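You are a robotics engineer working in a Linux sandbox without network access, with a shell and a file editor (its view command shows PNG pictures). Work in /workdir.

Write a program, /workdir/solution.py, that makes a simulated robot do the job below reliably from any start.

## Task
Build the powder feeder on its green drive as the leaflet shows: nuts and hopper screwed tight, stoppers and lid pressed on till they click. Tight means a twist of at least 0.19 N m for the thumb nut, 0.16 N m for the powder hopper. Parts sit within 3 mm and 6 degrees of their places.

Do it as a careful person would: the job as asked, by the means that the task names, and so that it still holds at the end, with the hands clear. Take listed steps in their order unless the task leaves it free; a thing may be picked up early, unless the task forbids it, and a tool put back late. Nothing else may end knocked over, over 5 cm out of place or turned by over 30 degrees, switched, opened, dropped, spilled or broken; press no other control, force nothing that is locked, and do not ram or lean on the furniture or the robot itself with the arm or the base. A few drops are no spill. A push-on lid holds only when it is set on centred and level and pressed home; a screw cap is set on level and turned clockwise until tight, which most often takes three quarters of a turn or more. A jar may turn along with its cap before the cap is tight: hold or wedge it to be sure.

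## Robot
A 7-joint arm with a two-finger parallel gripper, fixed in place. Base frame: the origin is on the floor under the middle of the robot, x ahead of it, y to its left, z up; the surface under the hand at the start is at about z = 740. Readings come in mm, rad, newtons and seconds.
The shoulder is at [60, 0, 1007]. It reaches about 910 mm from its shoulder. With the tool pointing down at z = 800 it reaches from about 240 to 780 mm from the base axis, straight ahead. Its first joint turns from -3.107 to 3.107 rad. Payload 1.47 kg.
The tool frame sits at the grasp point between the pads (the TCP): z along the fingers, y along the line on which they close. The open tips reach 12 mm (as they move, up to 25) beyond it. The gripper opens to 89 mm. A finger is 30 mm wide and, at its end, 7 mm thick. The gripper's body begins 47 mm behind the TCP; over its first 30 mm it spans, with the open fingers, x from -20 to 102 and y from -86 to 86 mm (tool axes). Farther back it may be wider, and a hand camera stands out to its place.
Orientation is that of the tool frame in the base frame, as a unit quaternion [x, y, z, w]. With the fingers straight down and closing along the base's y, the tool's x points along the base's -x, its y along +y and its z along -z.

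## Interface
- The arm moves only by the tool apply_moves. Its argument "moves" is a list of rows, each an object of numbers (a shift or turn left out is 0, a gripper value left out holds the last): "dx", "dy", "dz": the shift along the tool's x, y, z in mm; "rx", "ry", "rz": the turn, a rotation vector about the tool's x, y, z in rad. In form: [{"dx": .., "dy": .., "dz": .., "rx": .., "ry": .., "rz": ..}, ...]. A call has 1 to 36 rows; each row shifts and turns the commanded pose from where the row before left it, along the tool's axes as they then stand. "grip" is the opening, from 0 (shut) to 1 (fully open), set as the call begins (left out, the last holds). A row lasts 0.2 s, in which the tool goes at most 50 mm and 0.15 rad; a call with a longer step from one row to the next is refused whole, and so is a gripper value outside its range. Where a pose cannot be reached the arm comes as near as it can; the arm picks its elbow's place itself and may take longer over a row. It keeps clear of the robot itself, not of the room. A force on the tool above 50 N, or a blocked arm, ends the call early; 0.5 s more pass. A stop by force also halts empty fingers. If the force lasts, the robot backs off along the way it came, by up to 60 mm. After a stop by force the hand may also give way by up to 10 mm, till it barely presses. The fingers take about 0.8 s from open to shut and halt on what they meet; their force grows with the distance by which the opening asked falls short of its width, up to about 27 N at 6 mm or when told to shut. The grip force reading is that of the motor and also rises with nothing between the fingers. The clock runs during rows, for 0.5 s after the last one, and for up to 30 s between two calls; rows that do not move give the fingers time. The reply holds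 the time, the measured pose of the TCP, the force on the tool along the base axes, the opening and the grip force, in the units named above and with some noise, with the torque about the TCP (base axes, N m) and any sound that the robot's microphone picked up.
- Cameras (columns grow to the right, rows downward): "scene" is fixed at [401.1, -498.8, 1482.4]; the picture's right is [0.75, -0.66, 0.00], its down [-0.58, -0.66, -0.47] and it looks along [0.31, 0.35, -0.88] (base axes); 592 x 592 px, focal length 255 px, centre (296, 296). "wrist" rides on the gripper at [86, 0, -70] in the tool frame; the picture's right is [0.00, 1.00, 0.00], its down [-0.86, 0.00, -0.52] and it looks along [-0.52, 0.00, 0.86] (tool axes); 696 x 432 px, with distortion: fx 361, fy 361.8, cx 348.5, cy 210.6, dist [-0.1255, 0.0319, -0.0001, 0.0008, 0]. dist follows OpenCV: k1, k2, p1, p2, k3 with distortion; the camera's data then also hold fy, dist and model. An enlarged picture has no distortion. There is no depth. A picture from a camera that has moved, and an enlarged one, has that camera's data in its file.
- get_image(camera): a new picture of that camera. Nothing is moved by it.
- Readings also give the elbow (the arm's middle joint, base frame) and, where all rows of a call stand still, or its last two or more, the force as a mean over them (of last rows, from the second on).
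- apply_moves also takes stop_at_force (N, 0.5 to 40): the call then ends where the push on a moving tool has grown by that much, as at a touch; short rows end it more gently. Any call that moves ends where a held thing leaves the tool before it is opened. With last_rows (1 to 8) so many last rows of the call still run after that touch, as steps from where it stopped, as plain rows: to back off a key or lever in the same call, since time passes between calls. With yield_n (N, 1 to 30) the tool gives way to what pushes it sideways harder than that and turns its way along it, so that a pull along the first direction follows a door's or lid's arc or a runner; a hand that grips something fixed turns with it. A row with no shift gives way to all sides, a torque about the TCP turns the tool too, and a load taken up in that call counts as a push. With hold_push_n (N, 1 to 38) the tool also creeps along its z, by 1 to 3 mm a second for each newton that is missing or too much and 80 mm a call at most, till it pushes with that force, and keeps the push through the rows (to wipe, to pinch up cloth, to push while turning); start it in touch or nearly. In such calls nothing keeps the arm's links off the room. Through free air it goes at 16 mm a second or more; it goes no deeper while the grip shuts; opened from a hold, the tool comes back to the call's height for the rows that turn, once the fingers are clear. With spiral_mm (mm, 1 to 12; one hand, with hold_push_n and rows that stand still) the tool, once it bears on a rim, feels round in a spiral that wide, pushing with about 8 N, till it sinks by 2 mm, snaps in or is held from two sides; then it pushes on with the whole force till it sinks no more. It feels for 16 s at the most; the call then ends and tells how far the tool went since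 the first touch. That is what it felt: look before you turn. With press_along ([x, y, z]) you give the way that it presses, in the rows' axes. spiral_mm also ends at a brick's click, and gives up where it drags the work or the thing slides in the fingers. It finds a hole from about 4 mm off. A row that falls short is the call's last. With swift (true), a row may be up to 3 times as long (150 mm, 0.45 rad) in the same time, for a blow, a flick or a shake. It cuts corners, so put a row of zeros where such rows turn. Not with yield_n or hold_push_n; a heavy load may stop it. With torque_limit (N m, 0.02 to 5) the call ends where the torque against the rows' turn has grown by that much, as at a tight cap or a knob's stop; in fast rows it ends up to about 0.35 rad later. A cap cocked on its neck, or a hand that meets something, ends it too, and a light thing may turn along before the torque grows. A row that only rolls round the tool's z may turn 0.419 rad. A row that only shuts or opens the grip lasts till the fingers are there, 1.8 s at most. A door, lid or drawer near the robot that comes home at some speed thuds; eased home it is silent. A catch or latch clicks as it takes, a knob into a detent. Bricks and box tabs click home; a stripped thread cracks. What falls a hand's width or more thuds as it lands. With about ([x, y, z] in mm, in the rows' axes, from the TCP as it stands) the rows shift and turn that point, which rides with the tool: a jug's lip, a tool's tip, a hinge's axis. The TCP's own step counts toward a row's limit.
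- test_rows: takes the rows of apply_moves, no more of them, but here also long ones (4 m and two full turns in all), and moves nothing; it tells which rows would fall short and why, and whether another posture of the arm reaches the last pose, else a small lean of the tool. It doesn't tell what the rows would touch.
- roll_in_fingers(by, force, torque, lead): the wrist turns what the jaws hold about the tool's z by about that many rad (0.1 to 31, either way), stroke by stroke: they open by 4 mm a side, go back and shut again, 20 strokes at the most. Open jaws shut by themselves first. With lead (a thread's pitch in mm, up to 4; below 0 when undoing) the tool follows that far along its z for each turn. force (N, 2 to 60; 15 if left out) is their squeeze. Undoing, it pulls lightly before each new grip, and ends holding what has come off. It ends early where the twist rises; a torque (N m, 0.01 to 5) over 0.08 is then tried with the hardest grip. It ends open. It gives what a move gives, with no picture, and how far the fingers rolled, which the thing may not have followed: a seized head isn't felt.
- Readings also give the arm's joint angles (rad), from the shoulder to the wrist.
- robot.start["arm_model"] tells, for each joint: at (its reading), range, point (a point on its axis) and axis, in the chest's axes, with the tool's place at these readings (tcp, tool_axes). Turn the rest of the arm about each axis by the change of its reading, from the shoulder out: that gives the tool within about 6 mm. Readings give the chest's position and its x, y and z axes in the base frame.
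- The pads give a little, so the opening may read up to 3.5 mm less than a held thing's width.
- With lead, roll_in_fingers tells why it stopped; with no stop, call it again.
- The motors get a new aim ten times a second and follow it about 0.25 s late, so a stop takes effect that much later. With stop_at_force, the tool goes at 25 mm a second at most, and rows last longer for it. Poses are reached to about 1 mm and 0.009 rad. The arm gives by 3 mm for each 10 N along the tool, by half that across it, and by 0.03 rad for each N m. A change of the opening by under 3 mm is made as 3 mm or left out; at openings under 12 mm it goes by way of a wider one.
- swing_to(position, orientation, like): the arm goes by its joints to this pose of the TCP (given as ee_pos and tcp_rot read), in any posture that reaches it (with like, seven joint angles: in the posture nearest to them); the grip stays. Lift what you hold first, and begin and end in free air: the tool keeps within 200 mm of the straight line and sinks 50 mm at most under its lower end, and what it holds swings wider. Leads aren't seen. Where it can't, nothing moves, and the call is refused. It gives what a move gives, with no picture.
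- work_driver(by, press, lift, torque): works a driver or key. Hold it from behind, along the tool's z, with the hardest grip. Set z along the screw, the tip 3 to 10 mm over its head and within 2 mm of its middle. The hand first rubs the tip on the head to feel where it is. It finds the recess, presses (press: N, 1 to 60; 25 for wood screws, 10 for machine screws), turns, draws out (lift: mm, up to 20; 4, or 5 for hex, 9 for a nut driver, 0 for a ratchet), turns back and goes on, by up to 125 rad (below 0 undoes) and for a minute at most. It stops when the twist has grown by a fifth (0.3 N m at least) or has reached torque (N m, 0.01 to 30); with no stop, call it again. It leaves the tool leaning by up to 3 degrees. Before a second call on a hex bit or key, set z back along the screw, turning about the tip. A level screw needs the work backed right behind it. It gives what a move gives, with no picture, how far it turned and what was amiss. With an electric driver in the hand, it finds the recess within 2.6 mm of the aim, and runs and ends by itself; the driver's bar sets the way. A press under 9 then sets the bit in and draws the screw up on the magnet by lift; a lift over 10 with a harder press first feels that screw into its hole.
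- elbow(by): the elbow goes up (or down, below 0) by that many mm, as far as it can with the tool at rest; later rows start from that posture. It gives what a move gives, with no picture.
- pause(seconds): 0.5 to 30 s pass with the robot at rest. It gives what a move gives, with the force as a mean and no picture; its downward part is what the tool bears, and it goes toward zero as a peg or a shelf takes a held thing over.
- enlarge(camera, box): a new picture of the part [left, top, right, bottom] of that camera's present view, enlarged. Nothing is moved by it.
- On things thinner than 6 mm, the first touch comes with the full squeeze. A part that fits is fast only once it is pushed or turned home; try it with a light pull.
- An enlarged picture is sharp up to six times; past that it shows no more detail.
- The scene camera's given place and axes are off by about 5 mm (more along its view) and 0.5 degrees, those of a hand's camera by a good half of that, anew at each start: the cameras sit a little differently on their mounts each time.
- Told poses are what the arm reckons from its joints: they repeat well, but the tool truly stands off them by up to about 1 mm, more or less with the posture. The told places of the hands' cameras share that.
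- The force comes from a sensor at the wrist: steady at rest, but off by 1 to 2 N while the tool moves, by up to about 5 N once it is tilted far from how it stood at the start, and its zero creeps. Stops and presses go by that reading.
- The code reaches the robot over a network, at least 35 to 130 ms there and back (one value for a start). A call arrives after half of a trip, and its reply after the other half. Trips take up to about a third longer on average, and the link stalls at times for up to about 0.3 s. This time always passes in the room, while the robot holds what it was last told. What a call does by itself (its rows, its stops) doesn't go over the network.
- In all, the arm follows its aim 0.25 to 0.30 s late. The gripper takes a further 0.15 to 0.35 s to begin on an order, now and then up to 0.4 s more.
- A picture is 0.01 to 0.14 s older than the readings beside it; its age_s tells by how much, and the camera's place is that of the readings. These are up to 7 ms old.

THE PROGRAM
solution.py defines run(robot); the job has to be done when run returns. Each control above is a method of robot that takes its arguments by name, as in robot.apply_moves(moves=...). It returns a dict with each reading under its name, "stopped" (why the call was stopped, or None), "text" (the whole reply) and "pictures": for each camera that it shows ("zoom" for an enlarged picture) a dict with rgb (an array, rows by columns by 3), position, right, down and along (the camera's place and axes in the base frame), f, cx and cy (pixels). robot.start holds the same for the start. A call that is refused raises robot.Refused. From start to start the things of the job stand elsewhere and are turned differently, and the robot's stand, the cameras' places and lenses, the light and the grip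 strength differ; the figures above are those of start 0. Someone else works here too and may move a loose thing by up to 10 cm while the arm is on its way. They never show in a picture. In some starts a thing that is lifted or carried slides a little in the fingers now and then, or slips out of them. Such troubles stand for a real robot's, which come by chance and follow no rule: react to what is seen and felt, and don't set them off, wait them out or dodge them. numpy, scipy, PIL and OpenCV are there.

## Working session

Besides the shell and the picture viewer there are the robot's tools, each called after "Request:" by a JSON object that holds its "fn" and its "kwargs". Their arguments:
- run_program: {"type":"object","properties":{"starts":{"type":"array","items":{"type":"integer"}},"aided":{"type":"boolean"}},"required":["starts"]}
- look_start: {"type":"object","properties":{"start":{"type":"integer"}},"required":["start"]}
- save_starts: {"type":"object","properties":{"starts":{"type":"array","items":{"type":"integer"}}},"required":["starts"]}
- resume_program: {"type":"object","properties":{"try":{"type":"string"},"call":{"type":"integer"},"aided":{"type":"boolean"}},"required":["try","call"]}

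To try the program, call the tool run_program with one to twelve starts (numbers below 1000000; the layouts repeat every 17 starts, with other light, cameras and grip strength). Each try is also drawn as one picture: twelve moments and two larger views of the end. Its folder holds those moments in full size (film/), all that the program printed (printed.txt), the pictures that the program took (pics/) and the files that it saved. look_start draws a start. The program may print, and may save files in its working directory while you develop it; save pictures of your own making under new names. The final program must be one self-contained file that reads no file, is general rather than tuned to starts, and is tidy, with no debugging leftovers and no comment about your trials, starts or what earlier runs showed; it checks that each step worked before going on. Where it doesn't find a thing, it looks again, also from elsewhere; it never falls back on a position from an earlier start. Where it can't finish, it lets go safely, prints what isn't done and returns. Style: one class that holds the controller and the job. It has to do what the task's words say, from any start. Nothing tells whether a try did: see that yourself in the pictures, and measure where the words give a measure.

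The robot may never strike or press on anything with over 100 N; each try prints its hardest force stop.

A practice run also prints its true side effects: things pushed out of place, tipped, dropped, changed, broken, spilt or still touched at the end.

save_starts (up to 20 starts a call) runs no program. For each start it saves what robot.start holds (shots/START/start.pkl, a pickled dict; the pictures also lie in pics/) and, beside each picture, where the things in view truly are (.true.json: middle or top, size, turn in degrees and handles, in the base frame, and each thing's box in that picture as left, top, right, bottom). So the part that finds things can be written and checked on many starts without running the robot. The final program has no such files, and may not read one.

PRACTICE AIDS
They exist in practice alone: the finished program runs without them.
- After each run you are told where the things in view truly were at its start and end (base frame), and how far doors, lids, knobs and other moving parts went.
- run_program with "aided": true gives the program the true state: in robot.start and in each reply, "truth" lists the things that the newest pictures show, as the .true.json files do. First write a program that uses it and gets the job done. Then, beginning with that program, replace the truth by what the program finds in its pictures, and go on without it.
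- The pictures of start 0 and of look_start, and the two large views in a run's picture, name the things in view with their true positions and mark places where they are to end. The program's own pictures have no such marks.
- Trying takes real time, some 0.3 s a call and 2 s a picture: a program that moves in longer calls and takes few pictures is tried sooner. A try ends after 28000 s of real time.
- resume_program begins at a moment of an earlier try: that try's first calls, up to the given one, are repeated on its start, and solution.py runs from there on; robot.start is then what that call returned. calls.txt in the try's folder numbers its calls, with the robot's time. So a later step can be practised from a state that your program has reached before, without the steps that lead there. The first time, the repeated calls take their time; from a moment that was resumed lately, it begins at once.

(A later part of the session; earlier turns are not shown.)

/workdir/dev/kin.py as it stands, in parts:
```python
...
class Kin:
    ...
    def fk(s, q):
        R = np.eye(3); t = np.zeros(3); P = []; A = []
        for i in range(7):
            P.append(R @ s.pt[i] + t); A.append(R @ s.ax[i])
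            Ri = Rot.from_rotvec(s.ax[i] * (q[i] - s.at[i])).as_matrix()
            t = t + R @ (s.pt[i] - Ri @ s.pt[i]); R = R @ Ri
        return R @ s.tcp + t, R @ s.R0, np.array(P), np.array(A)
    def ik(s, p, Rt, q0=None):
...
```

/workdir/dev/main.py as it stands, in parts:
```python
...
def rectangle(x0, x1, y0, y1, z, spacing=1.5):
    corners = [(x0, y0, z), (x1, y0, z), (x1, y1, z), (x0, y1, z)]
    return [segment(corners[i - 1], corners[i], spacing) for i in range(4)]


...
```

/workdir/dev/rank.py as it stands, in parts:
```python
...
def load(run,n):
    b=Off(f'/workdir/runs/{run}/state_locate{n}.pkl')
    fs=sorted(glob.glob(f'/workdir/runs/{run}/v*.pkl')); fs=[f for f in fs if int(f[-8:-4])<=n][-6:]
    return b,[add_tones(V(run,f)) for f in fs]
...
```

```bash
cd /workdir && sed -n 1020,1521p dev/main.py
```

```text
        pass

    def measure(self, thing, goal=None):
        """Measures a standing part from above and from a slant. Tells whether it is where it was thought.

        If it is to go to a goal, the second look is taken from over the grasp.
        """
        kind = thing.kind
        peak = (0, 0, kind.height)
        span = np.abs(kind.shell[:, :2]).max()
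        freedom = (2, 2, 1, 0, 0, 1 if kind.period else 0)
        self.travel(self.viewpoint(apply(thing.pose, peak), 150 + span, below=-20 if span < 20 else -10,
                                   lean=5 if span < 20 else 20), FULL_GAP if span > 20 else self.opening(kind))
        first = self.view_part(kind, thing.pose, 10)
        pose = slide_search(first, kind, thing.pose, 8, spin=6 if kind.keyed else kind.period / 2)
        pose = slide_search(first, kind, pose, 1.5, depth=5, spin=2 if kind.period else 0)
        pose, share = refine([first], kind, pose, freedom)
        self.note('first', kind.name, pose[:3, 3], share)
        if share < 0.35:
            return False
        thing.pose = pose
        grasp = goal and self.best_grasp(thing, goal)
        self.travel(self.hover(thing, grasp.pose) if grasp else self.viewpoint(apply(pose, peak), 130 + span, below=5))
        other = self.view_part(kind, pose, 8)
        again = search(other, kind, pose, [7 * sight(first, kind, pose), other.pose[:3, 0]])
        again, share = refine([other], kind, again, freedom)
        top, miss = meeting_point([first.pose[:3, 3], other.pose[:3, 3]], [apply(pose, peak), apply(again, peak)])
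        pose = between(pose, again, 0.5)
        pose = shift(*(top - apply(pose, peak))) @ pose
        self.note('second', kind.name, again[:3, 3], pose[:3, 3], heading_of(pose[:3, 0]), share, miss)
        if share < 0.3 or miss > 1.5:
            return False
        thing.pose = pose
        return True

    def inspect(self, thing):
        """Measures a part from three sides, however it lies. Tells whether it is there."""
        kind, views = thing.kind, []
        middle = middle_of(kind, thing.pose)
        for heading, lean, below in ((0, 10, -20), (-75, 0, -10), (75, 0, -10)):
            self.travel(self.viewpoint(middle, 150 + kind.size / 2, heading, lean, below), FULL_GAP)
            views.append(self.close_view(middle[None], 0.7 * kind.size + 6))
        pose, share = lie_of(views, kind, thing.pose)
        self.note('inspect', kind.name, middle_of(kind, pose), tilt_of(pose), heading_of(pose[:3, 2]), share)
        if share < 0.4:
            return False
        level = shift(*middle_of(kind, pose)) @ turn(z=heading_of(pose[:3, 0])) @ shift(z=-kind.height / 2)
        thing.pose = level if tilt_of(pose) < 2 else pose
        return True

    def seen_in_hand(self, kind, expected, play):
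        """Where the picture shows a gripped part in the tool frame, if it shows within that play of the expected."""
        view = self.view_part(kind, self.tool() @ expected, 6 + play)
        pose, closing = view.tool @ expected, view.tool[:3, 1]
        ray = sight(view, kind, pose)
        spins = [1.5 * play * pose[:3, 2]] if kind.period else [1.5 * play * UP] if kind is RING else []
        pose = search(view, kind, pose, [play * np.cross(ray, closing), play * ray, closing],
                      [2 * play * closing, *spins])
        pose, share = refine([view], kind, pose, (2, 2, 2, 2, 2, 2 if kind.period else 0))
        change = inverse(view.tool) @ pose @ inverse(expected)
        self.note('in hand', kind.name, apply(inverse(view.tool) @ pose - expected, (0, 0, kind.height)),
                  Rotation.from_matrix(change[:3, :3]).as_rotvec(degrees=True), share)
        return inverse(view.tool) @ pose if share > 0.35 else None

    def has_slid(self):
        """Looks whether the held part has moved in the fingers, and takes its new place if so."""
        kind = self.held.kind
        seen = self.seen_in_hand(kind, self.seen, 6)
        if seen is None:
            seen = self.seen_in_hand(kind, self.seen, 15)
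        if seen is None:
            return False
        slides = apply(seen - self.seen, kind.shell)
        ray = unit(apply(seen, (0, 0, kind.height)) - self.camera[:3, 3])
        if np.linalg.norm(slides - 0.7 * np.outer(slides @ ray, ray), axis=1).mean() < 0.5:
            return False
        self.note('SLID')
        self.grip = seen @ inverse(self.seen) @ self.grip
        self.seen = seen
        return True

    def height_over(self, kind, seat, guess):
        """Measures, from where the hand is, how far a part stands above its seat."""
        pose = seat @ shift(z=guess)
        view = self.view_part(kind, pose, 10)
        pose = search(view, kind, pose, [7 * UP, 1.5 * view.pose[:3, 0]], [0 * UP if kind.keyed else kind.period / 2 * UP])
        pose, share = refine([view], kind, pose, (1, 1, 2, 0, 0, kind.period > 0))
        offset, ray = apply(pose - seat, (0, 0, kind.height)), sight(view, kind, pose)
        # The part's size tells its distance less well than the seat's axis does.
        offset -= ray * (offset[:2] @ ray[:2]) / (ray[:2] @ ray[:2] + 0.06)
        self.note('height', kind.name, (pose - seat)[:3, 3], offset, share)
        if share < 0.3 or np.hypot(*offset[:2]) > 2:
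            raise LookupError(f'the {kind.name} does not show in its place')
        return offset[2]

    # ------------------------------------------------------------ picking and placing

    def opening(self, kind):
        return 2 * kind.hold[0] + (16 if kind.hold[0] > 20 else 12)

    def grasps(self, thing):
        """Tool poses that take a part across its axis, each with its cost."""
        kind, axis = thing.kind, thing.pose[:3, 2]
        radius, low, top = kind.hold
        middle = apply(thing.pose, (0, 0, (low + top) / 2))
        depth = abs(axis[2]) * (top - low) / 2 + np.hypot(*axis[:2]) * min(radius + 2, 14)
        for heading in range(-130, 131, 10):
            toward = self.bearing(middle) + heading
            closing = downward(toward)[:3, 1]
            if abs(closing @ axis) > 0.1:
                continue
            square = shift(*middle) @ turn(*(np.degrees(closing @ axis) * unit(np.cross(axis, closing))))
            for lean in range(-48, 67, 6):
                across = 0.85 * FINGER_HALF_WIDTH * np.clip(lean / 40, -1, 1)
                height = (FINGER_HALF_WIDTH - abs(across)) * abs(np.sin(np.radians(lean))) - depth
                hand = square @ shift(z=height) @ downward(toward, lean)
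                cost = ((abs(lean) + angle_between(hand[:3, 2], -axis)) / 2 + 5 * (lean < 0) + abs(heading) / 15
                        + 30 * kind.keyed * abs(closing @ thing.pose[:3, 1])
                        + 40 * sum(turn_between(hand, failed) < 20 for failed in thing.failed))
                for side in (-44.0, 44.0) if kind is RING else (0,):
                    yield cost, hand @ shift(across, side, -tip_reach(2 * radius))

    def cheapest(self, options, gap, points, rise, lift=0.0, price=0.0, sequel=lambda pose: 0.0):
        """The best of some (cost, pose) options that is within reach and clear of the points, or None.

        The fingertips may stand just over what lies beneath them, and the pose may be lifted for
        that, at a price for each mm. The sequel tells what else a pose will cost.
        """
        best, ahead = Record(pose=None, cost=np.inf), shift(z=tip_reach(gap - 14) - tip_reach(gap))
        for cost, pose in sorted(options, key=lambda option: option[0]):
            if cost >= best.cost:
                break
            if min(self.slack(pose), self.slack(shift(z=rise) @ pose)) < 0:
                continue
            near = points[np.linalg.norm(points - apply(pose, (0, 0, -120)), axis=1) < 300]
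            afar = np.linalg.norm((near - apply(pose, (0, 0, tip_reach(gap))))[:, :2], axis=1) > gap / 2 + 35
            for height in np.arange(0, lift + 0.1, 1.5):
                lifted = shift(z=height) @ pose
                floor = lowest_tip(lifted @ ahead, gap) - 0.5
                if floor < BENCH or cost + price * height >= best.cost:
                    continue
                room = self.clearance(lifted @ ahead, gap, near[afar | (near[:, 2] > floor)])
                total = cost + price * height + 3 * max(10 - room, 0) + 20 * max(3 - room, 0)
                if room > 1 and total < best.cost:
                    total += sequel(lifted)
                    if total < best.cost:
                        best = Record(pose=lifted, cost=total, lift=height)
        return None if best.pose is None else best

    def best_place(self, kind, grip, goal, points):
        """The best tool pose that brings a part to its goal, or as near over it as the fingertips allow."""
        options = []
        for angle in (0,) if kind.keyed else range(0, 360, 10):
            pose = goal.pose @ turn(z=angle) @ inverse(grip)
            heading = wrap(heading_of(pose[:3, 1]) + 90 - self.bearing(pose[:3, 3]))
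            if abs(heading) < 150 and tilt_of(pose) > 110 and abs(pose[2, 1]) < 0.35:
                options.append((abs(heading) / 10 + turn_between(pose, self.goal) / 12 + 50 * abs(pose[2, 1]), pose))
        return self.cheapest(options, 2 * kind.hold[0] + 7, points, goal.entry + 20, goal.entry / 2, 25)

    def best_grasp(self, thing, goal, *ignored):
        """The best grasp of a part that also serves to bring it to the goal."""
        kind, others = thing.kind, self.obstacles(thing, *ignored)
        slant = np.hypot(*thing.pose[:2, 2])

        def placing(pose):
            place = self.best_place(kind, inverse(pose) @ thing.pose, goal, others)
            return np.inf if place is None else slant * place.cost

        lift = np.interp(slant, (0, 1), (min(kind.hold[2] - kind.hold[1] - 2, 8), min(kind.hold[0] - 2.5, 9)))
        options = [(cost, pose) for cost, pose in self.grasps(thing)
                   if abs(angle_between(-pose[:3, 2], thing.pose[:3, 2]) - tilt_of(goal.pose)) < 70]
        return self.cheapest(options, self.opening(kind), self.obstacles(*ignored), self.rise(kind), lift, 8, placing)

    def resting_places(self, thing):
        """Goals for a part on the bare bench, within easy reach and well away from everything."""
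        kind = thing.kind
        reach = np.linalg.norm((self.bare - self.shoulder)[:, :2], axis=1)
        room = KDTree(self.obstacles(thing)[:, :2]).query(self.bare[:, :2])[0]
        way = np.linalg.norm(self.bare - thing.pose[:3, 3], axis=1)
        spot = self.bare[np.argmax(np.minimum(room, 150) - np.abs(reach - 450) / 2 - way / 10)]
        poses = [shift(*spot) @ turn(z=heading_of(self.drive.pose[:3, 0]))] if kind.stands else []
        if kind.lies:
            poses += [on_its_side(kind, spot, self.bearing(spot) + away) for away in (130, -130, 90, -90)]
        return [Record(pose=pose, entry=12) for pose in poses]

    def plan_move(self, thing, goals):
        """The first of the goals to which a part can be brought, and the grasp for that."""
        for goal in goals:
            grasp = self.best_grasp(thing, goal)
            if grasp:
                return goal, grasp
        raise LookupError(f'there is no way to take the {thing.kind.name}')

    def make_room(self, thing, goal):
        """Sets aside a part on the bench, if there is one that keeps the hand from a thing."""
        grasp = self.best_grasp(thing, goal)
        if grasp and grasp.cost < 80:
            return
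        for other in self.things:
            if (other is not thing and not other.fitted and other.pose is not None and other.kind.stands
                    and other.pose[2, 3] < BENCH + 10 and np.linalg.norm((other.pose - thing.pose)[:3, 3]) < 250):
                freed = self.best_grasp(thing, goal, other)
                if freed and (grasp is None or freed.cost < grasp.cost - 50):
                    self.set_down(self.pick(other, self.resting_places(other)))
                    return

    def rise(self, kind):
        """How far a part is lifted straight up to come free of its holder."""
        return 55.0 if kind is STIRRER else 32.0

    def hover(self, thing, pose):
        """The tool pose over the given one at which the fingertips are well above a part."""
        top = apply(thing.pose, thing.kind.shell)[:, 2].max()
        return shift(z=top + 18 - lowest_tip(pose, 2 * thing.kind.hold[0])) @ pose

    def pick(self, thing, goals):
        """Measures a part and lifts it, with a grasp that suits one of the goals. Gives that goal."""
        kind = thing.kind
        inspected = thing.upset and self.inspect(thing)
        standing = tilt_of(thing.pose) < 0.1 and self.measure(thing, goals[0])
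        if not (standing or inspected):
            thing.misses.append(middle_of(kind, thing.pose))
            thing.upset = True
            raise LookupError(f'the {kind.name} is not where it was seen')
        goal, grasp = self.plan_move(thing, goals)
        self.note('grasp', grasp.pose[:3, 3], heading_of(grasp.pose[:3, 0]), 180 - tilt_of(grasp.pose), grasp.lift, goals.index(goal))
        thing.failed.append(grasp.pose)
        self.travel(self.hover(thing, grasp.pose), self.opening(kind))
        self.settle(shift(z=-13) @ self.hover(thing, grasp.pose), 0.7)
        if self.feel_down(self.goal[2, 3] - grasp.pose[2, 3] + min(grasp.lift, 2.5), 5, step=2):
            if self.tool()[2, 3] > grasp.pose[2, 3] + 3:
                raise LookupError(f'the fingers met something on their way round the {kind.name}')
            self.follow([shift(z=0.5 + tip_reach(2 * kind.hold[0]) - tip_reach(self.gap())) @ self.goal], rest=1)
        expected = inverse(self.tool()) @ thing.pose
        self.set_gap(0)
        if abs(self.gap() - 2 * kind.hold[0]) > 3:
            raise LookupError(f'the fingers missed the {kind.name}')
        top = (0, 0, kind.height)
        expected[1, 3] = (inverse(grasp.pose) @ thing.pose)[1, 3]
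        self.seen = self.seen_in_hand(kind, expected, 1.5 if standing else 4)
        if self.seen is None:
            raise LookupError(f'the {kind.name} does not sit in the fingers as it should')
        self.grip = shift(y=apply(self.seen - expected, top)[1]) @ expected if standing else self.seen
        self.held, self.clicked = thing, False
        thing.misses, thing.failed = [], []
        self.follow([shift(z=self.rise(kind)) @ self.goal], step=8, rest=2)
        return goal

    def plan_place(self, goal):
        place = self.best_place(self.held.kind, self.grip, goal, self.obstacles())
        if place is None:
            raise LookupError(f'the hand cannot bring the {self.held.kind.name} to its place with this grip')
        return place.pose

    def lower(self, place, force, slack=1.0):
        """Feels its way down to a tool pose, on past chamfers. Gives how far above it the tool stays."""
        left = self.tool()[2, 3] - place[2, 3]
        for _ in range(5):
            before = left
            touched = self.feel_down(left + 2.5, force)
            left = self.tool()[2, 3] - place[2, 3]
            if not touched or left < slack or before - left < 0.7:
                break
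        return left

    def hover_over(self, goal, height):
        """The tool's pose at a goal, and its pose with the held part that high over the goal's entry."""
        place = self.plan_place(goal)
        return place, shift(z=goal.entry + height - (place @ self.grip - goal.pose)[2, 3]) @ place

    def put(self, goal):
        """Lowers the held part onto its seat."""
        self.travel(self.hover_over(goal, 14)[1])
        for spiral in (2.5, 2.5, 4, 4):
            self.has_slid()
            place, above = self.hover_over(goal, 3)
            self.note('place', place[:3, 3], heading_of(place[:3, 0]), angle_between(place[:3, 2], -UP), (place @ self.grip - goal.pose)[2, 3])
            self.settle(above)
            left = self.lower(place, 5)
            if left > 3 and not self.has_slid():
                self.note('blocked', left, (self.tool() @ self.grip - goal.pose)[:3, 3])
                self.follow([], rest=10, hold_push_n=6, spiral_mm=spiral, press_along=(-self.goal[2, :3]).tolist())
                self.goal = self.tool()
                left = self.lower(place, 5)
            self.note('short by', left, (self.tool() @ self.grip - goal.pose)[:3, 3])
            if left <= 3 or (self.tool() @ self.grip - goal.pose)[2, 3] < 2:
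                return
            self.follow([shift(z=(above - self.tool())[2, 3] + 6) @ self.goal], step=4, rest=3)
        raise LookupError(f'the {self.held.kind.name} does not go into its place')

    def release(self):
        """Opens the fingers a little and draws them up off the part."""
        thing, self.held = self.held, None
        thing.pose = self.tool() @ self.grip
        self.set_gap(2 * thing.kind.hold[0] + 7)
        self.follow([self.hover(thing, self.goal)], step=10, rest=3)

    def set_down(self, goal):
        """Sets the held part down, by feel, at a goal that is not its seat."""
        thing = self.held
        self.travel(self.hover_over(goal, 14)[1])
        self.has_slid()
        place, above = self.hover_over(goal, 0)
        self.settle(above)
        self.lower(place, 5)
        self.release()
        thing.pose, thing.upset = goal.pose, tilt_of(goal.pose) > 1

    def free_hand(self):
        """Sets down whatever is held, on the bench or else where it came from, and draws the hand up."""
        self.goal = self.tool()
        if self.held:
            thing, points = self.held, self.obstacles()
            goals = self.resting_places(thing) + [Record(pose=thing.pose, entry=self.rise(thing.kind) - 10)]
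            self.set_down(next((goal for goal in goals if self.best_place(thing.kind, self.grip, goal, points)), goals[-1]))
        self.set_gap(min(self.gap() + 8, FULL_GAP))
        self.follow([self.drawn_in(shift(z=50) @ self.goal)], step=15)
        self.raise_elbow()

    def shows_near(self, thing, goal):
        """Looks whether a part that has just left the fingers near its seat has stayed there."""
        if thing.pose is None or thing.misses or thing.failed or np.linalg.norm((thing.pose - goal.pose)[:2, 3]) > 15:
            return False
        thing.pose = goal.pose
        return self.inspect(thing)

    def fit(self, kind, seat, entry, rest=0.0):
        """Fetches a part and sets it on its seat, which it first meets at the entry's height.

        It comes to rest that high over the seat. Gives the thing.
        """
        thing = next(thing for thing in self.things if thing.kind is kind and not thing.fitted)
        goal, in_doubt = Record(pose=seat @ shift(z=rest), entry=entry), False
        for attempt in range(12):
            try:
                if in_doubt:
                    self.free_hand()
                    if not self.shows_near(thing, goal):
                        self.locate(self.look_round((0, -6, 4)[attempt % 3]))
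                    elif is_seated(kind, thing.pose, goal.pose):
                        break
                    in_doubt = False
                if thing.pose is None:
                    thing.upset = True
                    raise LookupError(f'the {kind.name} was not found')
                self.make_room(thing, goal)
                reached = self.pick(thing, [goal] + self.resting_places(thing))
                if reached is not goal:
                    self.set_down(reached)
                    continue
                self.put(goal)
                self.release()
                thing.upset = True
                height = self.height_over(kind, seat, rest)
                if height > rest + 3.2:
                    raise LookupError(f'the {kind.name} sits too high')
                thing.pose = seat @ shift(z=height)
                break
            except LookupError as mishap:
                print(f'Looking again: {mishap}.')
                self.note('MISHAP', mishap)
                in_doubt = True
        else:
            raise RuntimeError(f'the {kind.name} could not be fitted')
        thing.pose, thing.fitted = seat @ shift(z=(thing.pose - seat)[2, 3] if rest else 0), True
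        return thing

    # ------------------------------------------------------------ pressing and screwing

    def press_home(self, thing, seat):
        """Presses a part down with the shut fingertips until it clicks."""
        kind = thing.kind
        top = apply(seat, (0, 0, kind.height))
        poses = [(abs(heading) / 10, shift(*top) @ downward(self.bearing(top) + heading) @ shift(z=-tip_reach(0)))
                 for heading in range(-90, 91, 15)]
        press = self.cheapest(poses, 0, self.obstacles(thing), 30)
        if press is None:
            raise RuntimeError(f'the fingers cannot get at the {kind.name}')
        pose = press.pose
        self.travel(shift(z=20) @ pose, 0)
        self.settle(shift(z=7) @ pose, 0.8)
        self.feel_down(10, 4)
        # The arm gives outward under load, so a push that is to go straight down aims a little inward.
        push = 0.15 * unit((self.shoulder - top) * (1, 1, 0)) - UP
        for depth in (10, 4, 4, 4, 4, 4):
            if not self.clicked and self.state['wrist_force'][2] < 33:
                self.follow([shift(*(depth * push)) @ self.goal], step=1.5, rest=1)
        self.follow([shift(z=30) @ pose], step=10, rest=3)
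        if self.height_over(kind, seat, 0) > 1.2 or not self.clicked:
            raise RuntimeError(f'the {kind.name} did not click home')
        thing.pose = seat

    def straddle(self, thing):
        """Sets the open fingers upright round a part on its thread."""
        kind = thing.kind
        pose = (shift(*apply(thing.pose, (0, 0, kind.hold[1] - 3))) @ downward(self.bearing(thing.pose[:3, 3]))
                @ shift(z=-tip_reach(2 * kind.hold[0])))
        if np.linalg.norm((pose - self.tool())[:3, 3]) > 8:
            above = kind.height - kind.hold[1] + 15
            self.travel(shift(z=above) @ pose, self.opening(kind))
            self.feel_down(above, 8, step=4)
        else:
            self.goal = self.tool()
            self.follow(self.crossing(self.goal, pose), step=5)
        self.settle(pose, 0.6)

    def unwind(self):
        """Rolls the open hand back to the middle of its range, and raises the elbow again."""
        self.goal = self.tool()
        wound = np.degrees(self.state['joint angles'][6])
        self.follow([self.goal @ turn(z=-wound * share) for share in (0.5, 1)], swivel=16)
        self.raise_elbow()

    def raise_elbow(self):
        if abs(self.state['joint angles'][2]) > 0.45:
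            self.command('elbow', by=150)
            self.goal = self.tool()

    def screw(self, thing, seat, lead, needed=0.0):
        """Turns a part down its thread till it is tighter than needed or, with no need, nearly down."""
        kind, torque, tight = thing.kind, 0.25 if needed else 0.1, False
        for _ in range(9):
            self.straddle(thing)
            height = self.height_over(kind, seat, (thing.pose - seat)[2, 3])
            thing.pose = seat @ shift(z=height)
            if height < 1.2 and (tight or not needed):
                self.follow([shift(z=kind.height - kind.hold[1] + 20) @ self.goal], step=10)
                return
            if tight:
                raise RuntimeError(f'the {kind.name} jams on its thread')
            angle = 2 * np.pi * max(height - (0 if needed else 0.8), 0) / lead + (5 if needed else 0)
            self.command('roll_in_fingers', by=min(float(angle), 30), force=15, torque=torque, lead=lead)
            tight = 'rose to the torque' in self.state['text']
            thing.pose = seat @ shift(z=max(height - self.state['fingers rolled'] * lead / (2 * np.pi), 0))
            if needed and height < 0.3:
                torque = max(torque - 0.025, needed + 0.015)
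            self.unwind()
        raise RuntimeError(f'the {kind.name} does not get tight')

    # ------------------------------------------------------------ the job

    def build_chamber(self):
        drive = self.drive.pose
        self.fit(THRUST_WASHER, drive @ shift(z=PLATTER_TOP), entry=20)
        self.fit(DISC, drive @ shift(z=PLATTER_TOP + THRUST_WASHER.height), entry=16)
        self.fit(RING, drive, entry=14)
        self.fit(COVER, drive @ shift(NECK_X, 0, RING.height), entry=28)

    def bolt_cover(self):
        """One nut tightened alone would lever the cover up, so the first is only run down at first."""
        seats = [self.drive.pose @ shift(0, y, RING.height + COVER_THICKNESS) for y in (STUD_Y, -STUD_Y)]
        for seat in seats:
            self.fit(BRASS_WASHER, seat, entry=20)
        nuts = []
        for seat, needed in zip(seats, (0.0, NUT_TORQUE)):
            seat = seat @ shift(z=BRASS_WASHER.height)
            nuts.append((self.fit(NUT, seat, entry=10, rest=6.4), seat))
            self.screw(*nuts[-1], lead=1.0, needed=needed)
        for nut in nuts:
            self.screw(*nut, lead=1.0, needed=NUT_TORQUE)
        cover = self.things[1]
        planned = cover.pose
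        if not self.measure(cover) or np.linalg.norm((cover.pose - planned)[:3, 3]) > 2.5:
            cover.pose = planned
        cover.pose[2, 3] = planned[2, 3]

    def plug_cover(self):
        cover = self.things[1].pose
        for colour, hole in SHOE_HOLES.items():
            self.fit(SHOES[colour], cover @ shift(*hole, COVER_THICKNESS - 19), entry=19)
        for colour, hole in STOPPER_HOLES.items():
            seat = cover @ shift(*hole, 0.5)
            self.press_home(self.fit(STOPPERS[colour], seat, entry=8, rest=1.8), seat)

    def mount_hopper(self):
        seat = self.things[1].pose @ shift(z=COVER_THICKNESS + 2)
        self.screw(self.fit(HOPPER, seat, entry=12, rest=3.3), seat, lead=2.0, needed=HOPPER_TORQUE)
        self.fit(STIRRER, seat @ shift(z=14), entry=84)
        self.press_home(self.fit(LID, seat @ shift(z=88), entry=29, rest=1.3), seat @ shift(z=88))

    def run(self):
        stages = [('finding the kit', self.survey),
                  ('thrust washer, disc, ring and cover', self.build_chamber),
                  ('brass washers and thumb nuts', self.bolt_cover),
                  ('shoes and stoppers', self.plug_cover),
                  ('hopper, stirrer and lid', self.mount_hopper)]
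        try:
            while stages:
                stages[0][1]()
                self.note('STAGE', stages.pop(0)[0])
            print('The feeder is built.')
        except (RuntimeError, LookupError, self.robot.Refused) as reason:
            print(f'Stopped: {reason}. Not done: ' + '; '.join(name for name, _ in stages) + '.')
        self.withdraw()

    def withdraw(self):
        self.free_hand()
        self.travel(shift(520, 0, LOOKOUT) @ downward(0, 10), FULL_GAP)


def run(robot):
    FeederBuilder(robot).run()
```

```bash
cd /workdir && cat dev/wrap.py dev/exp.py dev/exp_drop.py dev/mk.sh dev/ed.py dev/off.py dev/plan.py dev/rank.py dev/insp.py dev/kin.py; cat dev/lg dev/sum dev/raw dev/py; ls runs | tail -30
```

```text
# ======================= development hooks =======================
import pickle, os, sys, time
np.set_printoptions(precision=2, suppress=True, linewidth=200)
def log(*a):
    with open('log.txt', 'a') as f: print(*[round(float(x), 2) if isinstance(x, (float, np.floating)) else (np.array(x) if isinstance(x, list) and x and isinstance(x[0], float) else x) for x in a], file=f)
KINDS = {k.name: k for k in [DRIVE, THRUST_WASHER, BRASS_WASHER, DISC, RING, COVER, NUT, HOPPER, STIRRER, LID, *SHOES.values(), *STOPPERS.values()]}
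class Spy:
    def __init__(s, robot):
        s.r = robot; s.start = robot.start; s.Refused = robot.Refused; s.n = 0; s.truth = robot.start.get('truth')
    def __getattr__(s, name):
        def call(**kw):
            s.n += 1
            t0 = time.time(); r = getattr(s.r, name)(**kw)
            if time.time() - t0 > 8: log('  (real s', time.time() - t0, ')')
            if r.get('truth'): s.truth = r['truth']
            if name == 'roll_in_fingers' and 'fingers rolled' not in r: log('KEYS', list(r)); r['fingers rolled'] = float(r['text'].split('fingers rolled:')[1].split()[0])
            if 'ee_pos' in r:
                extra = [l for l in r['text'].split('\n') if l.split(':')[0] not in ('time','ee_pos','tcp_rot','wrist_force','moment','finger_gap','finger_force','joint angles','elbow','chest position','chest axes') and not l.startswith('joints allow')]
                extra = ' | '.join(extra).replace("the force on the tool changed by as much as was asked; the commanded pose now lies on the row's line, as far along as the tool got", 'TOUCH')
                args = {k: (len(v) if k == 'moves' else np.round(v, 2).tolist()) for k, v in kw.items()}
                log(f'  #{s.n}', name if name != 'apply_moves' else '', args, 't', r['time'], r['ee_pos'], 'F', r['wrist_force'], 'Mz', r['moment'][2], 'gap', r['finger_gap'], 'q3/7', r['joint angles'][2], r['joint angles'][6], extra)
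            return r
        return call
class Dev(FeederBuilder):
    def note(self, *w):
        log(*w)
        if w[0] == 'STAGE': self.save(w[1].split()[0].strip(','))
        if w[0] == 'MISHAP': self.save(f'mishap{self.robot.n}')
        if w[0] in ('in hand', 'height', 'second', 'inspect') and self.robot.truth:
            T = self.robot.truth; T = T['things'] if isinstance(T, dict) else T
            for t in T:
                if NAMES.get(t['name'], t['name']) == w[1]:
                    log('     true', t['centre'], t['foot_top_z'], 'tilt', t['tilt'], 'yaw', t['yaw'], *(['in tool', apply(inverse(self.tool()), t['centre'])] if self.held else []))
    drops = {}; dropping = None
    def pick(self, thing, goals):
        self.save(f'pick{self.robot.n}'); log('PICK', thing.kind.name); return super().pick(thing, goals)
    def timed(name):
        def f(self, *a, **k):
            t0 = time.process_time(); r = getattr(FeederBuilder, name)(self, *a, **k)
            if time.process_time() - t0 > 6: log('  (cpu', name, time.process_time() - t0, ')')
            return r
        return f
    best_grasp = timed('best_grasp'); likeliest = timed('likeliest')
    def locate(self, views):
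        log('LOCATE', self.lastview, 'upset', [t.kind.name for t in self.things if t.upset and not t.fitted])
        self.save(f'locate{self.robot.n}'); return super().locate(views)
    def put(self, goal):
        name = self.held.kind.name
        if self.drops.get(name):
            self.dropping = self.drops[name].pop(0)
        return super().put(goal)
    def follow(self, poses, **k):
        if self.dropping is None: return super().follow(poses, **k)
        share, self.dropping = self.dropping, None
        cut = max(1, min(int(share * len(poses)), len(poses) - 1)); thing = self.held
        k['rest'] = 0; super().follow(poses[:cut], **k)
        self.held = None; log('FORCED DROP', thing.kind.name, share, self.tool()[:3, 3])
        super().follow(poses[cut:cut + 2], step=25, grip=min((self.gap() + 14) / FULL_GAP, 1), rest=2)
        super().follow([shift(z=40) @ self.goal], rest=5); super().follow([], grip=0.0, rest=4); self.goal = shift(z=-40) @ self.goal
        thing.pose, thing.upset = self.goal @ self.grip, True
        truths(self, thing.kind.name.split()[-1]) if self.robot.truth else None
        raise LookupError(f'the {thing.kind.name} slipped out of the fingers')
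    def keep(self, v):
        self.lastview = f'v{self.robot.n:04d}'
        d = dict(vars(v)); d['slopes'] = {}; d['rgb'] = cv2.imencode('.png', v.rgb)[1]
        d['held'] = self.held and self.held.kind.name; d['grip'] = getattr(self, 'grip', None); d['truth'] = self.robot.truth
        d['things'] = [(t.kind.name, t.pose) for t in self.things]; d['hint'] = getattr(self, 'hint', None)
        pickle.dump(d, open(self.lastview + '.pkl', 'wb')); log('  pic', self.lastview)
        return v
    def view_part(self, kind, pose, margin):
        self.hint = (kind.name, pose); v = super().view_part(kind, pose, margin); self.hint = None
        return v
    def close_view(self, *a, **k): return self.keep(super().close_view(*a, **k))
    def wide_view(self): return self.keep(super().wide_view())
    def save(self, tag):
        d = {k: v for k, v in vars(self).items() if k not in ('robot', 'state')}
        kinds = [t.kind for t in self.things]
        for t in self.things: t.kind = t.kind.name
        pickle.dump((d, self.robot.n), open(f'state_{tag}.pkl', 'wb'))
        for t, k in zip(self.things, kinds): t.kind = k
        log(f'STATE {tag} after call {self.robot.n}')
    def load(self, path, robot):
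        d, n = pickle.load(open(path, 'rb'))
        vars(self).update(d); self.robot = robot; robot.n = n
        for t in self.things: t.kind = KINDS[t.kind]
        self.state = robot.start if 'ee_pos' in robot.start else robot.pause(seconds=0.5)
def resumed(path, robot):
    b = Dev.__new__(Dev); b.load(path, Spy(robot)); return b
NAMES = {'spreader shoe': 'white shoe', 'suction shoe': 'black shoe', 'gas stopper': 'blue stopper', 'outlet stopper': 'red stopper'}
def get(b, k, i=0): return [t for t in b.things if t.kind is k][i]

def truths(b, *names):
    b.wide_view(); T = b.robot.truth; T = T['things'] if isinstance(T, dict) else T
    for t in T or ():
        if any(n in t['name'] for n in names): log('TRUE', t['name'], t['centre'], 'tilt', t['tilt'], 'yaw', t['yaw'])
def run(robot):
    b = Dev(Spy(robot))
    try: b.run()
    except Exception:
        import traceback; log(traceback.format_exc()); print(traceback.format_exc()[-600:])
    b.robot.get_image(camera='scene'); b.wide_view()
class Drop(Dev):
    def screw(self, thing, seat, lead, needed=0.0):
        if thing.kind is HOPPER: super().screw(thing, seat, lead, needed)
    def press_home(self, thing, seat):
        if thing.kind is LID: super().press_home(thing, seat)
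    def note(self, *w):
        super().note(*w)
        if w[0] == 'MISHAP':
            self.count += 1
            if self.count > 6: raise RuntimeError('too many')
    def fit(self, kind, seat, entry, rest=0.0):
        self.count = 0; t0 = self.state['time']; thing = next(t for t in self.things if t.kind is kind and not t.fitted)
        try:
            super().fit(kind, seat, entry, rest); log('RESULT ok', kind.name, self.count, self.state['time'] - t0)
        except RuntimeError as e:
            log('RESULT FAILED', kind.name, self.count, e); truths(self, kind.name.split()[-1])
            self.free_hand(); thing.fitted = True
            if any(kind is k for k in (RING, COVER, HOPPER)): raise
        return thing
def run(robot):
    b = Drop(Spy(robot)); rng = np.random.default_rng(int(np.asarray(robot.start['pictures']['wrist']['rgb']).sum()))
    b.drops = {}
    for k in KIT[1:]:
        if WHICH is None or k.name in WHICH: b.drops.setdefault(k.name, []).append(round(float(rng.uniform(0, 1.1)), 2))
    log('DROPS', b.drops)
    try: b.run()
    except Exception:
        import traceback; log(traceback.format_exc()); print(traceback.format_exc()[-600:])
    b.robot.get_image(camera='scene'); b.wide_view()
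WHICH = None
#!/bin/bash
cd /workdir; cat dev/main.py dev/wrap.py ${1:-dev/exp.py} > solution.py; python3 -m py_compile solution.py && rm -rf __pycache__
class Ed:
    def __init__(s, path='/workdir/dev/main.py'): s.path=path; s.s=open(path).read()
    def rep(s,a,b,n=1):
        assert s.s.count(a)==n, (s.s.count(a), a)
        s.s=s.s.replace(a,b)
    def between(s,a,b,new):
        assert s.s.count(a)==1, (s.s.count(a), a)
        i=s.s.index(a); j=s.s.index(b,i); s.s=s.s[:i]+new+s.s[j:]
    def save(s): compile(s.s,s.path,'exec'); open(s.path,'w').write(s.s)
"""offline helpers"""
import sys, pickle, glob
sys.path.insert(0,'/workdir/dev')
from main import *
import main
np.set_printoptions(precision=2, suppress=True, linewidth=200)
KINDS = {k.name: k for k in [DRIVE, THRUST_WASHER, BRASS_WASHER, DISC, RING, COVER, NUT, HOPPER, STIRRER, LID, *SHOES.values(), *STOPPERS.values()]}
def V(run, n, mount=None):
    f = n if isinstance(n, str) else glob.glob(f'/workdir/runs/{run:03d}_start*/v{n:04d}.pkl')[0] if isinstance(run,int) else f'/workdir/runs/{run}/v{n:04d}.pkl'
    v = Record(**pickle.load(open(f,'rb')))
    if v.rgb.ndim < 3: v.rgb = cv2.imdecode(v.rgb, 1)
    if mount is not None: v.pose = v.told @ nudge(mount)
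    return v
def draw(v, items=(), gain=1.0, s=1):
    im = np.clip(v.rgb.astype(float)*gain,0,255).astype(np.uint8)
    if s != 1: im = cv2.resize(im, None, fx=s, fy=s, interpolation=cv2.INTER_CUBIC)
    for i,(k,p) in enumerate(items):
        _, px, _ = shown_edges(v,k,p)
        for u in px: cv2.circle(im, tuple(np.round(((u+.5)*s-.5)*16).astype(int)), 12, [(255,0,0),(0,255,0),(0,255,255)][i%3], -1, cv2.LINE_AA, 4)
    return im
def sheet(ims, cols=2, name='a', size=(696,434)):
    ims = [cv2.resize(i, size, interpolation=cv2.INTER_AREA) if size else i for i in ims]
    while len(ims)%cols: ims.append(ims[0]*0)
    cv2.imwrite(f'/workdir/pics/{name}.png', np.vstack([np.hstack(ims[i:i+cols]) for i in range(0,len(ims),cols)])[...,::-1])
def crop(v,items,gain=1,s=2):
    k,p=items[0]
    im=draw(v,items,gain,s=s); px=project(v,apply(p,k.shell))*s; c=(px.min(0)+px.max(0))/2; h=max(np.ptp(px,axis=0))/2+15
    return cv2.getRectSubPix(im,(int(2*h),int(2*h)),tuple(c))
from off import *
import time
class Off(FeederBuilder):
        d, n = pickle.load(open(path, 'rb')); vars(s).update(d)
        for t in s.things: t.kind = KINDS[t.kind]
    def note(s,*w): print(*w)
def goals(b):
    D=b.drive.pose; C=D@shift(NECK_X,0,RING.height); H=C@shift(z=10)
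    g=[(THRUST_WASHER,D@shift(z=4),20,0),(DISC,D@shift(z=8),16,0),(RING,D,14,0),(COVER,C,28,0)]
    g+=[(BRASS_WASHER,D@shift(0,y,34),20,0) for y in (61,-61)]+[(NUT,D@shift(0,y,38),10,6.4) for y in (61,-61)]
    g+=[(SHOES[c],C@shift(*h,-11),19,0) for c,h in SHOE_HOLES.items()]+[(STOPPERS[c],C@shift(*h,.5),8,1.8) for c,h in STOPPER_HOLES.items()]
    g+=[(HOPPER,H,12,3.3),(STIRRER,H@shift(z=14),84,0),(LID,H@shift(z=88),29,1.3)]
    return g
def upto(b,kind,i=0):
    for k,seat,entry,rest in goals(b):
        t=next(t for t in b.things if t.kind is k and not t.fitted)
        if k is kind:
            if i==0: return t,Record(pose=seat@shift(z=rest),entry=entry)
            i-=1
        t.pose=seat; t.fitted=True
if __name__=='__main__':
  for r in sys.argv[1:]:
    b=Off(f'/workdir/runs/{r}/state_finding.pkl'); print(r,len(b.bare),len(b.tray),len(b.pegs),len(b.cup),len(b.room))
    for k,seat,entry,rest in goals(b):
        t=next(t for t in b.things if t.kind is k and not t.fitted); goal=Record(pose=seat@shift(z=rest),entry=entry)
        t0=time.time(); g=b.best_grasp(t,goal); rp=b.resting_places(t)
        if g is None: print(k.name,'NONE',t.pose[:3,3])
        else:
            p=b.best_place(k,inverse(g.pose)@t.pose,goal,b.obstacles(t))
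            print(f'{k.name:20s}',t.pose[:3,3].round(),'cost %.0f lift %.1f head %.0f lean %.0f | place cost %.0f lift %.1f head %.0f | %.1fs'%(g.cost,g.lift,heading_of(g.pose[:3,0]),180-tilt_of(g.pose),p.cost,p.lift,heading_of(p.pose[:3,0]),time.time()-t0),rp[0].pose[:3,3].round())
        t.pose=seat; t.fitted=True
from plan import *
import re
NAMES = {'spreader shoe': 'white shoe', 'suction shoe': 'black shoe', 'gas stopper': 'blue stopper', 'outlet stopper': 'red stopper'}
def things_of(v):
    T=v.truth; return (T['things'] if isinstance(T,dict) else T) or []
def events(run):
    L=open(f'/workdir/runs/{run}/log.txt').read().split('\n'); fresh=None
    for i,l in enumerate(L):
        if l.startswith('FORCED DROP'): fresh=re.match(r'FORCED DROP (.*?) [0-9]',l).group(1)
        if l.startswith('LOCATE') and fresh:
            n=int(l.split()[1][1:]); yield n,fresh; fresh=None
def load(run,n):
    b=Off(f'/workdir/runs/{run}/state_locate{n}.pkl')
    fs=sorted(glob.glob(f'/workdir/runs/{run}/v*.pkl')); fs=[f for f in fs if int(f[-8:-4])<=n][-6:]
    return b,[add_tones(V(run,f)) for f in fs]
if __name__=='__main__':
  for run in sys.argv[1:]:
    for n,name in events(run):
        b,views=load(run,n); b.note=lambda *w:None
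        T={}
        for v in views:
            for t in things_of(v):
                if NAMES.get(t['name'],t['name'])==name: T[tuple(t['centre'])]=t
        t=[t for t in b.things if t.upset and not t.fitted and t.kind.name==name][0]
        t0=time.time(); b.locate(views); out=[]
        for k in range(6):
            if t.pose is None: out.append('none'); break
            m=middle_of(t.kind,t.pose); c=min(T,key=lambda c:np.linalg.norm(m-c)) if T else (0,0,0); d=np.linalg.norm(m-c)
            if d<max(t.kind.size/3,9): out.append(f'OK {d:.0f} true {c} tilt {T[c]["tilt"]}'); break
            out.append(str(m.round())); t.misses.append(m); t.pose=None; t.pose=b.likeliest(t,views)
        print(run,n,name,*out,'%.0fs'%(time.time()-t0),flush=True)
from rank import *
def inspections(run):
    L=open(f'/workdir/runs/{run}/log.txt').read().split('\n'); pics=[]
    for l in L:
        if l.startswith('  pic'): pics.append(int(l.split()[1][1:]))
        m=re.match(r'inspect (.*?) \[(.*?)\] (\S+) (\S+) (\S+)',l)
        if m: yield m.group(1),pics[-3:],np.array(m.group(2).split(),float),float(m.group(3)),float(m.group(5))
def truth_near(views,name,mid):
    T=[t for v in views for t in things_of(v) if NAMES.get(t['name'],t['name'])==name]
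    return min(T,key=lambda t:np.linalg.norm(mid-t['centre'])) if T else None
if __name__=='__main__':
  for run in sys.argv[1:]:
    last=None
    for name,ns,mid,tilt,share in inspections(run):
        t=truth_near([V(run,n) for n in ns],name,mid)
        key=(name,t and tuple(t['centre']),tuple((mid/8).round()))
        if key==last: continue
        last=key
        d=np.linalg.norm(mid-t['centre']) if t else 999
        print(run[-3:],ns[0],f'{name:20s}',mid.round(),'tilt %3.0f'%tilt,'share',share,'| d %.0f'%d,t and t['tilt'],'' if (d<5 or name=='chamber cover' and d<18) and (abs(tilt-t['tilt'])<6 or abs(180-tilt-t['tilt'])<6) else 'WRONG')
import numpy as np, pickle
from scipy.spatial.transform import Rotation as Rot
class Kin:
    def __init__(s, start):
        m = start['arm_model']
        s.at = np.array(m['at']); s.lim = np.array(m['range'])
        c = np.array(start['chest position'])
        s.pt = np.array(m['point']) + c
        s.ax = np.array(m['axis']); s.ax /= np.linalg.norm(s.ax, axis=1)[:, None]
        s.tcp = np.array(m['tcp']) + c
        s.R0 = np.array(m['tool_axes']).T
    def fk(s, q):
        R = np.eye(3); t = np.zeros(3); P = []; A = []
        for i in range(7):
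            P.append(R @ s.pt[i] + t); A.append(R @ s.ax[i])
            Ri = Rot.from_rotvec(s.ax[i] * (q[i] - s.at[i])).as_matrix()
            t = t + R @ (s.pt[i] - Ri @ s.pt[i]); R = R @ Ri
        return R @ s.tcp + t, R @ s.R0, np.array(P), np.array(A)
    def ik(s, p, Rt, q0=None):
        az = np.arctan2(p[1], p[0]-60)
        q = np.array([az, 0.3, 0, 1.5, 0, 1.3, 0]) if q0 is None else np.array(q0, float)
        for it in range(100):
            x, R, P, A = s.fk(q)
            e = np.r_[(p - x)/300, Rot.from_matrix(Rt @ R.T).as_rotvec()]
            J = np.vstack([np.cross(A, x - P).T/300, A.T]); J[:, 2] = 0
            d = J.T @ np.linalg.solve(J @ J.T + 1e-3*np.eye(6), e)
            d *= min(1, 0.3/np.abs(d).max()) if np.abs(d).max()>0 else 1
            q = np.clip(q + d, s.lim[:, 0], s.lim[:, 1])
            if np.linalg.norm(e) < 1e-4: break
        return q, np.linalg.norm(p - x), np.linalg.norm(e[3:])
#!/bin/bash
# compact view of the newest (or given) run's log
d=${1:-$(ls -d /workdir/runs/* | tail -1)}; [ -d "$d" ] || d=$(ls -d /workdir/runs/$1* | head -1)
sed -e "s/{'moves': /{/; s/ mean force: \[[^]]*\]//; s/ q3\/7 [-0-9. ]*/ /; s/  */ /g; s/ t [0-9.]* / /" $d/log.txt | grep -v '^ pic'
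#!/bin/bash
# dev/sum RUN_startS [from-pattern] : notes only
dev/lg $1 | grep -E "^(RESULT|FORCED|MISHAP|PICK|inspect|grasp|first|second|height|blocked|short|SLID|in hand|     true| true|LOCATE)|stops so far.*stopped|passed its limit|blocked" | cut -c1-${W:-150}
#!/bin/bash
# dev/raw RUN_startS FROM TO : calls FROM..TO with notes
awk -v a="#$2" -v b="$3" '{if ($1 ~ /^#/) {n=substr($1,2)+0; if (n>=substr(a,2)+0) f=1; if (n>b+0) exit}} f' /workdir/runs/$1/log.txt | grep -vE "^found|^  pic|^STATE|\(cpu|\(real" | sed -e "s/{'moves': /{/; s/ mean force: \[[^]]*\]//; s/  */ /g; s/stops so far: [0-9]*, the hardest at [0-9]* N//; s/ (the readings are from after the stop)//; s/; the commanded pose is now the measured one//; s/ Mz [-0-9.]*//" | cut -c1-${W:-220}
#!/bin/bash
PYTHONDONTWRITEBYTECODE=1 PYTHONPATH=/workdir/dev:$PYTHONPATH exec python3 "$@"
021_start0
022_start102
023_start102
023_start106
023_start120
023_start121
023_start122
023_start124
023_start125
023_start126
024_start127
024_start128
024_start129
024_start130
024_start131
024_start132
024_start133
024_start134
025_start135
025_start136
025_start137
025_start140
026_start135
026_start136
026_start137
026_start140
027_start141
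027_start142
027_start143
027_start144
```

```bash
cd /workdir
cp dev/main.py dev/main_v2.py; nproc; cat > /tmp/a.py <<'E'
import pickle, numpy as np, glob
np.set_printoptions(precision=3, suppress=True, linewidth=200)
s=pickle.load(open(sorted(glob.glob('/workdir/shots/*/start.pkl'))[0],'rb'))
m=s['arm_model']
for k,v in m.items(): print(k, np.array(v))
from kin import *
K=Kin(s)
for p in [(450,0,780),(560,0,1070),(650,-80,800),(760,0,800)]:
    R=Rot.from_euler('x',180,degrees=True).as_matrix()
    q,e,_=K.ik(np.array(p,float),R); x,Rr,P,A=K.fk(q); print(p,q,e); print(P); print(A)
E
dev/py /tmp/a.py
```

```text
2
at [ 1.201 -0.944 -0.898  2.178 -0.69   1.651 -2.641]
range [[-3.054  3.054]
 [-2.025  2.059]
 [-3.054  3.054]
 [-0.052  3.159]
 [-3.054  3.054]
 [-1.658  3.107]
 [-3.054  3.054]]
point [[  60.     0.     0. ]
 [  60.     0.     0. ]
 [ -25.8 -221.1  172. ]
 [  19.4 -218.1  198.5]
 [ 338.4  -99.9  285.3]
 [ 338.4  -99.9  285.3]
 [ 405.1  -63.6  188.2]]
axis [[ 0.     0.     1.   ]
 [-0.932  0.362  0.   ]
 [-0.293 -0.755  0.587]
 [-0.415  0.653  0.633]
 [ 0.875  0.478  0.079]
 [-0.479  0.878 -0.001]
 [-0.    -0.002 -1.   ]]
slides [False False False False False False False]
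tcp [405.1 -63.8  38.5]
tool_axes [[-1.     0.001  0.   ]
 [ 0.001  1.    -0.002]
 [-0.    -0.002 -1.   ]]
(450, 0, 780) [-0.     0.11   0.     2.542  0.     0.49  -0.   ] 0.00020068525270751985
[[  60.1      0.1   1006.9  ]
 [  60.1      0.1   1006.9  ]
 [  92.297    0.096 1298.094]
 [ 144.467    0.097 1292.386]
 [ 374.012    0.047 1026.726]
 [ 374.012    0.047 1026.726]
 [ 450.045    0.025  929.7  ]]
[[ 0.     0.     1.   ]
 [ 0.     1.     0.   ]
 [ 0.11  -0.     0.994]
 [ 0.     1.     0.   ]
 [ 0.471 -0.    -0.882]
 [ 0.     1.     0.   ]
 [-0.     0.    -1.   ]]
(560, 0, 1070) [-0.     0.072  0.     1.66   0.     1.409 -0.   ] 0.0006496173102898172
[[  60.1      0.1   1006.9  ]
 [  60.1      0.1   1006.9  ]
 [  81.219    0.097 1299.107]
 [ 133.568    0.101 1295.383]
 [ 484.012    0.041 1316.726]
 [ 484.012    0.041 1316.726]
 [ 560.045    0.025 1219.7  ]]
[[ 0.     0.     1.   ]
 [-0.     1.     0.   ]
 [ 0.072 -0.     0.997]
 [ 0.     1.     0.   ]
 [ 0.987 -0.    -0.161]
 [ 0.     1.     0.   ]
 [-0.     0.    -1.   ]]
(650, -80, 800) [-0.135  0.614  0.     1.683  0.     0.845 -0.135] 0.0010617596501510344
[[  60.1      0.1   1006.9  ]
 [  60.1      0.1   1006.9  ]
 [ 227.435  -22.593 1246.305]
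 [ 269.967  -28.356 1216.104]
 [ 574.704  -69.738 1046.726]
 [ 574.704  -69.738 1046.726]
 [ 650.045  -79.975  949.7  ]]
[[ 0.     0.     1.   ]
 [ 0.134  0.991  0.   ]
 [ 0.571 -0.077  0.817]
 [ 0.134  0.991  0.   ]
 [ 0.741 -0.101 -0.664]
 [ 0.134  0.991  0.   ]
 [-0.     0.    -1.   ]]
(760, 0, 800) [ 0.     1.035  0.     0.943  0.     1.163 -0.   ] 0.0033985143298172864
[[  60.1      0.1   1006.9  ]
 [  60.1      0.1   1006.9  ]
 [ 312.074    0.104 1156.365]
 [ 338.9      0.108 1111.258]
 [ 684.012    0.044 1046.726]
 [ 684.012    0.044 1046.726]
 [ 760.045    0.025  949.7  ]]
[[ 0.     0.     1.   ]
 [-0.     1.     0.   ]
 [ 0.86   0.     0.51 ]
 [ 0.     1.     0.   ]
 [ 0.918 -0.    -0.396]
 [ 0.     1.     0.   ]
 [-0.     0.    -1.   ]]
```

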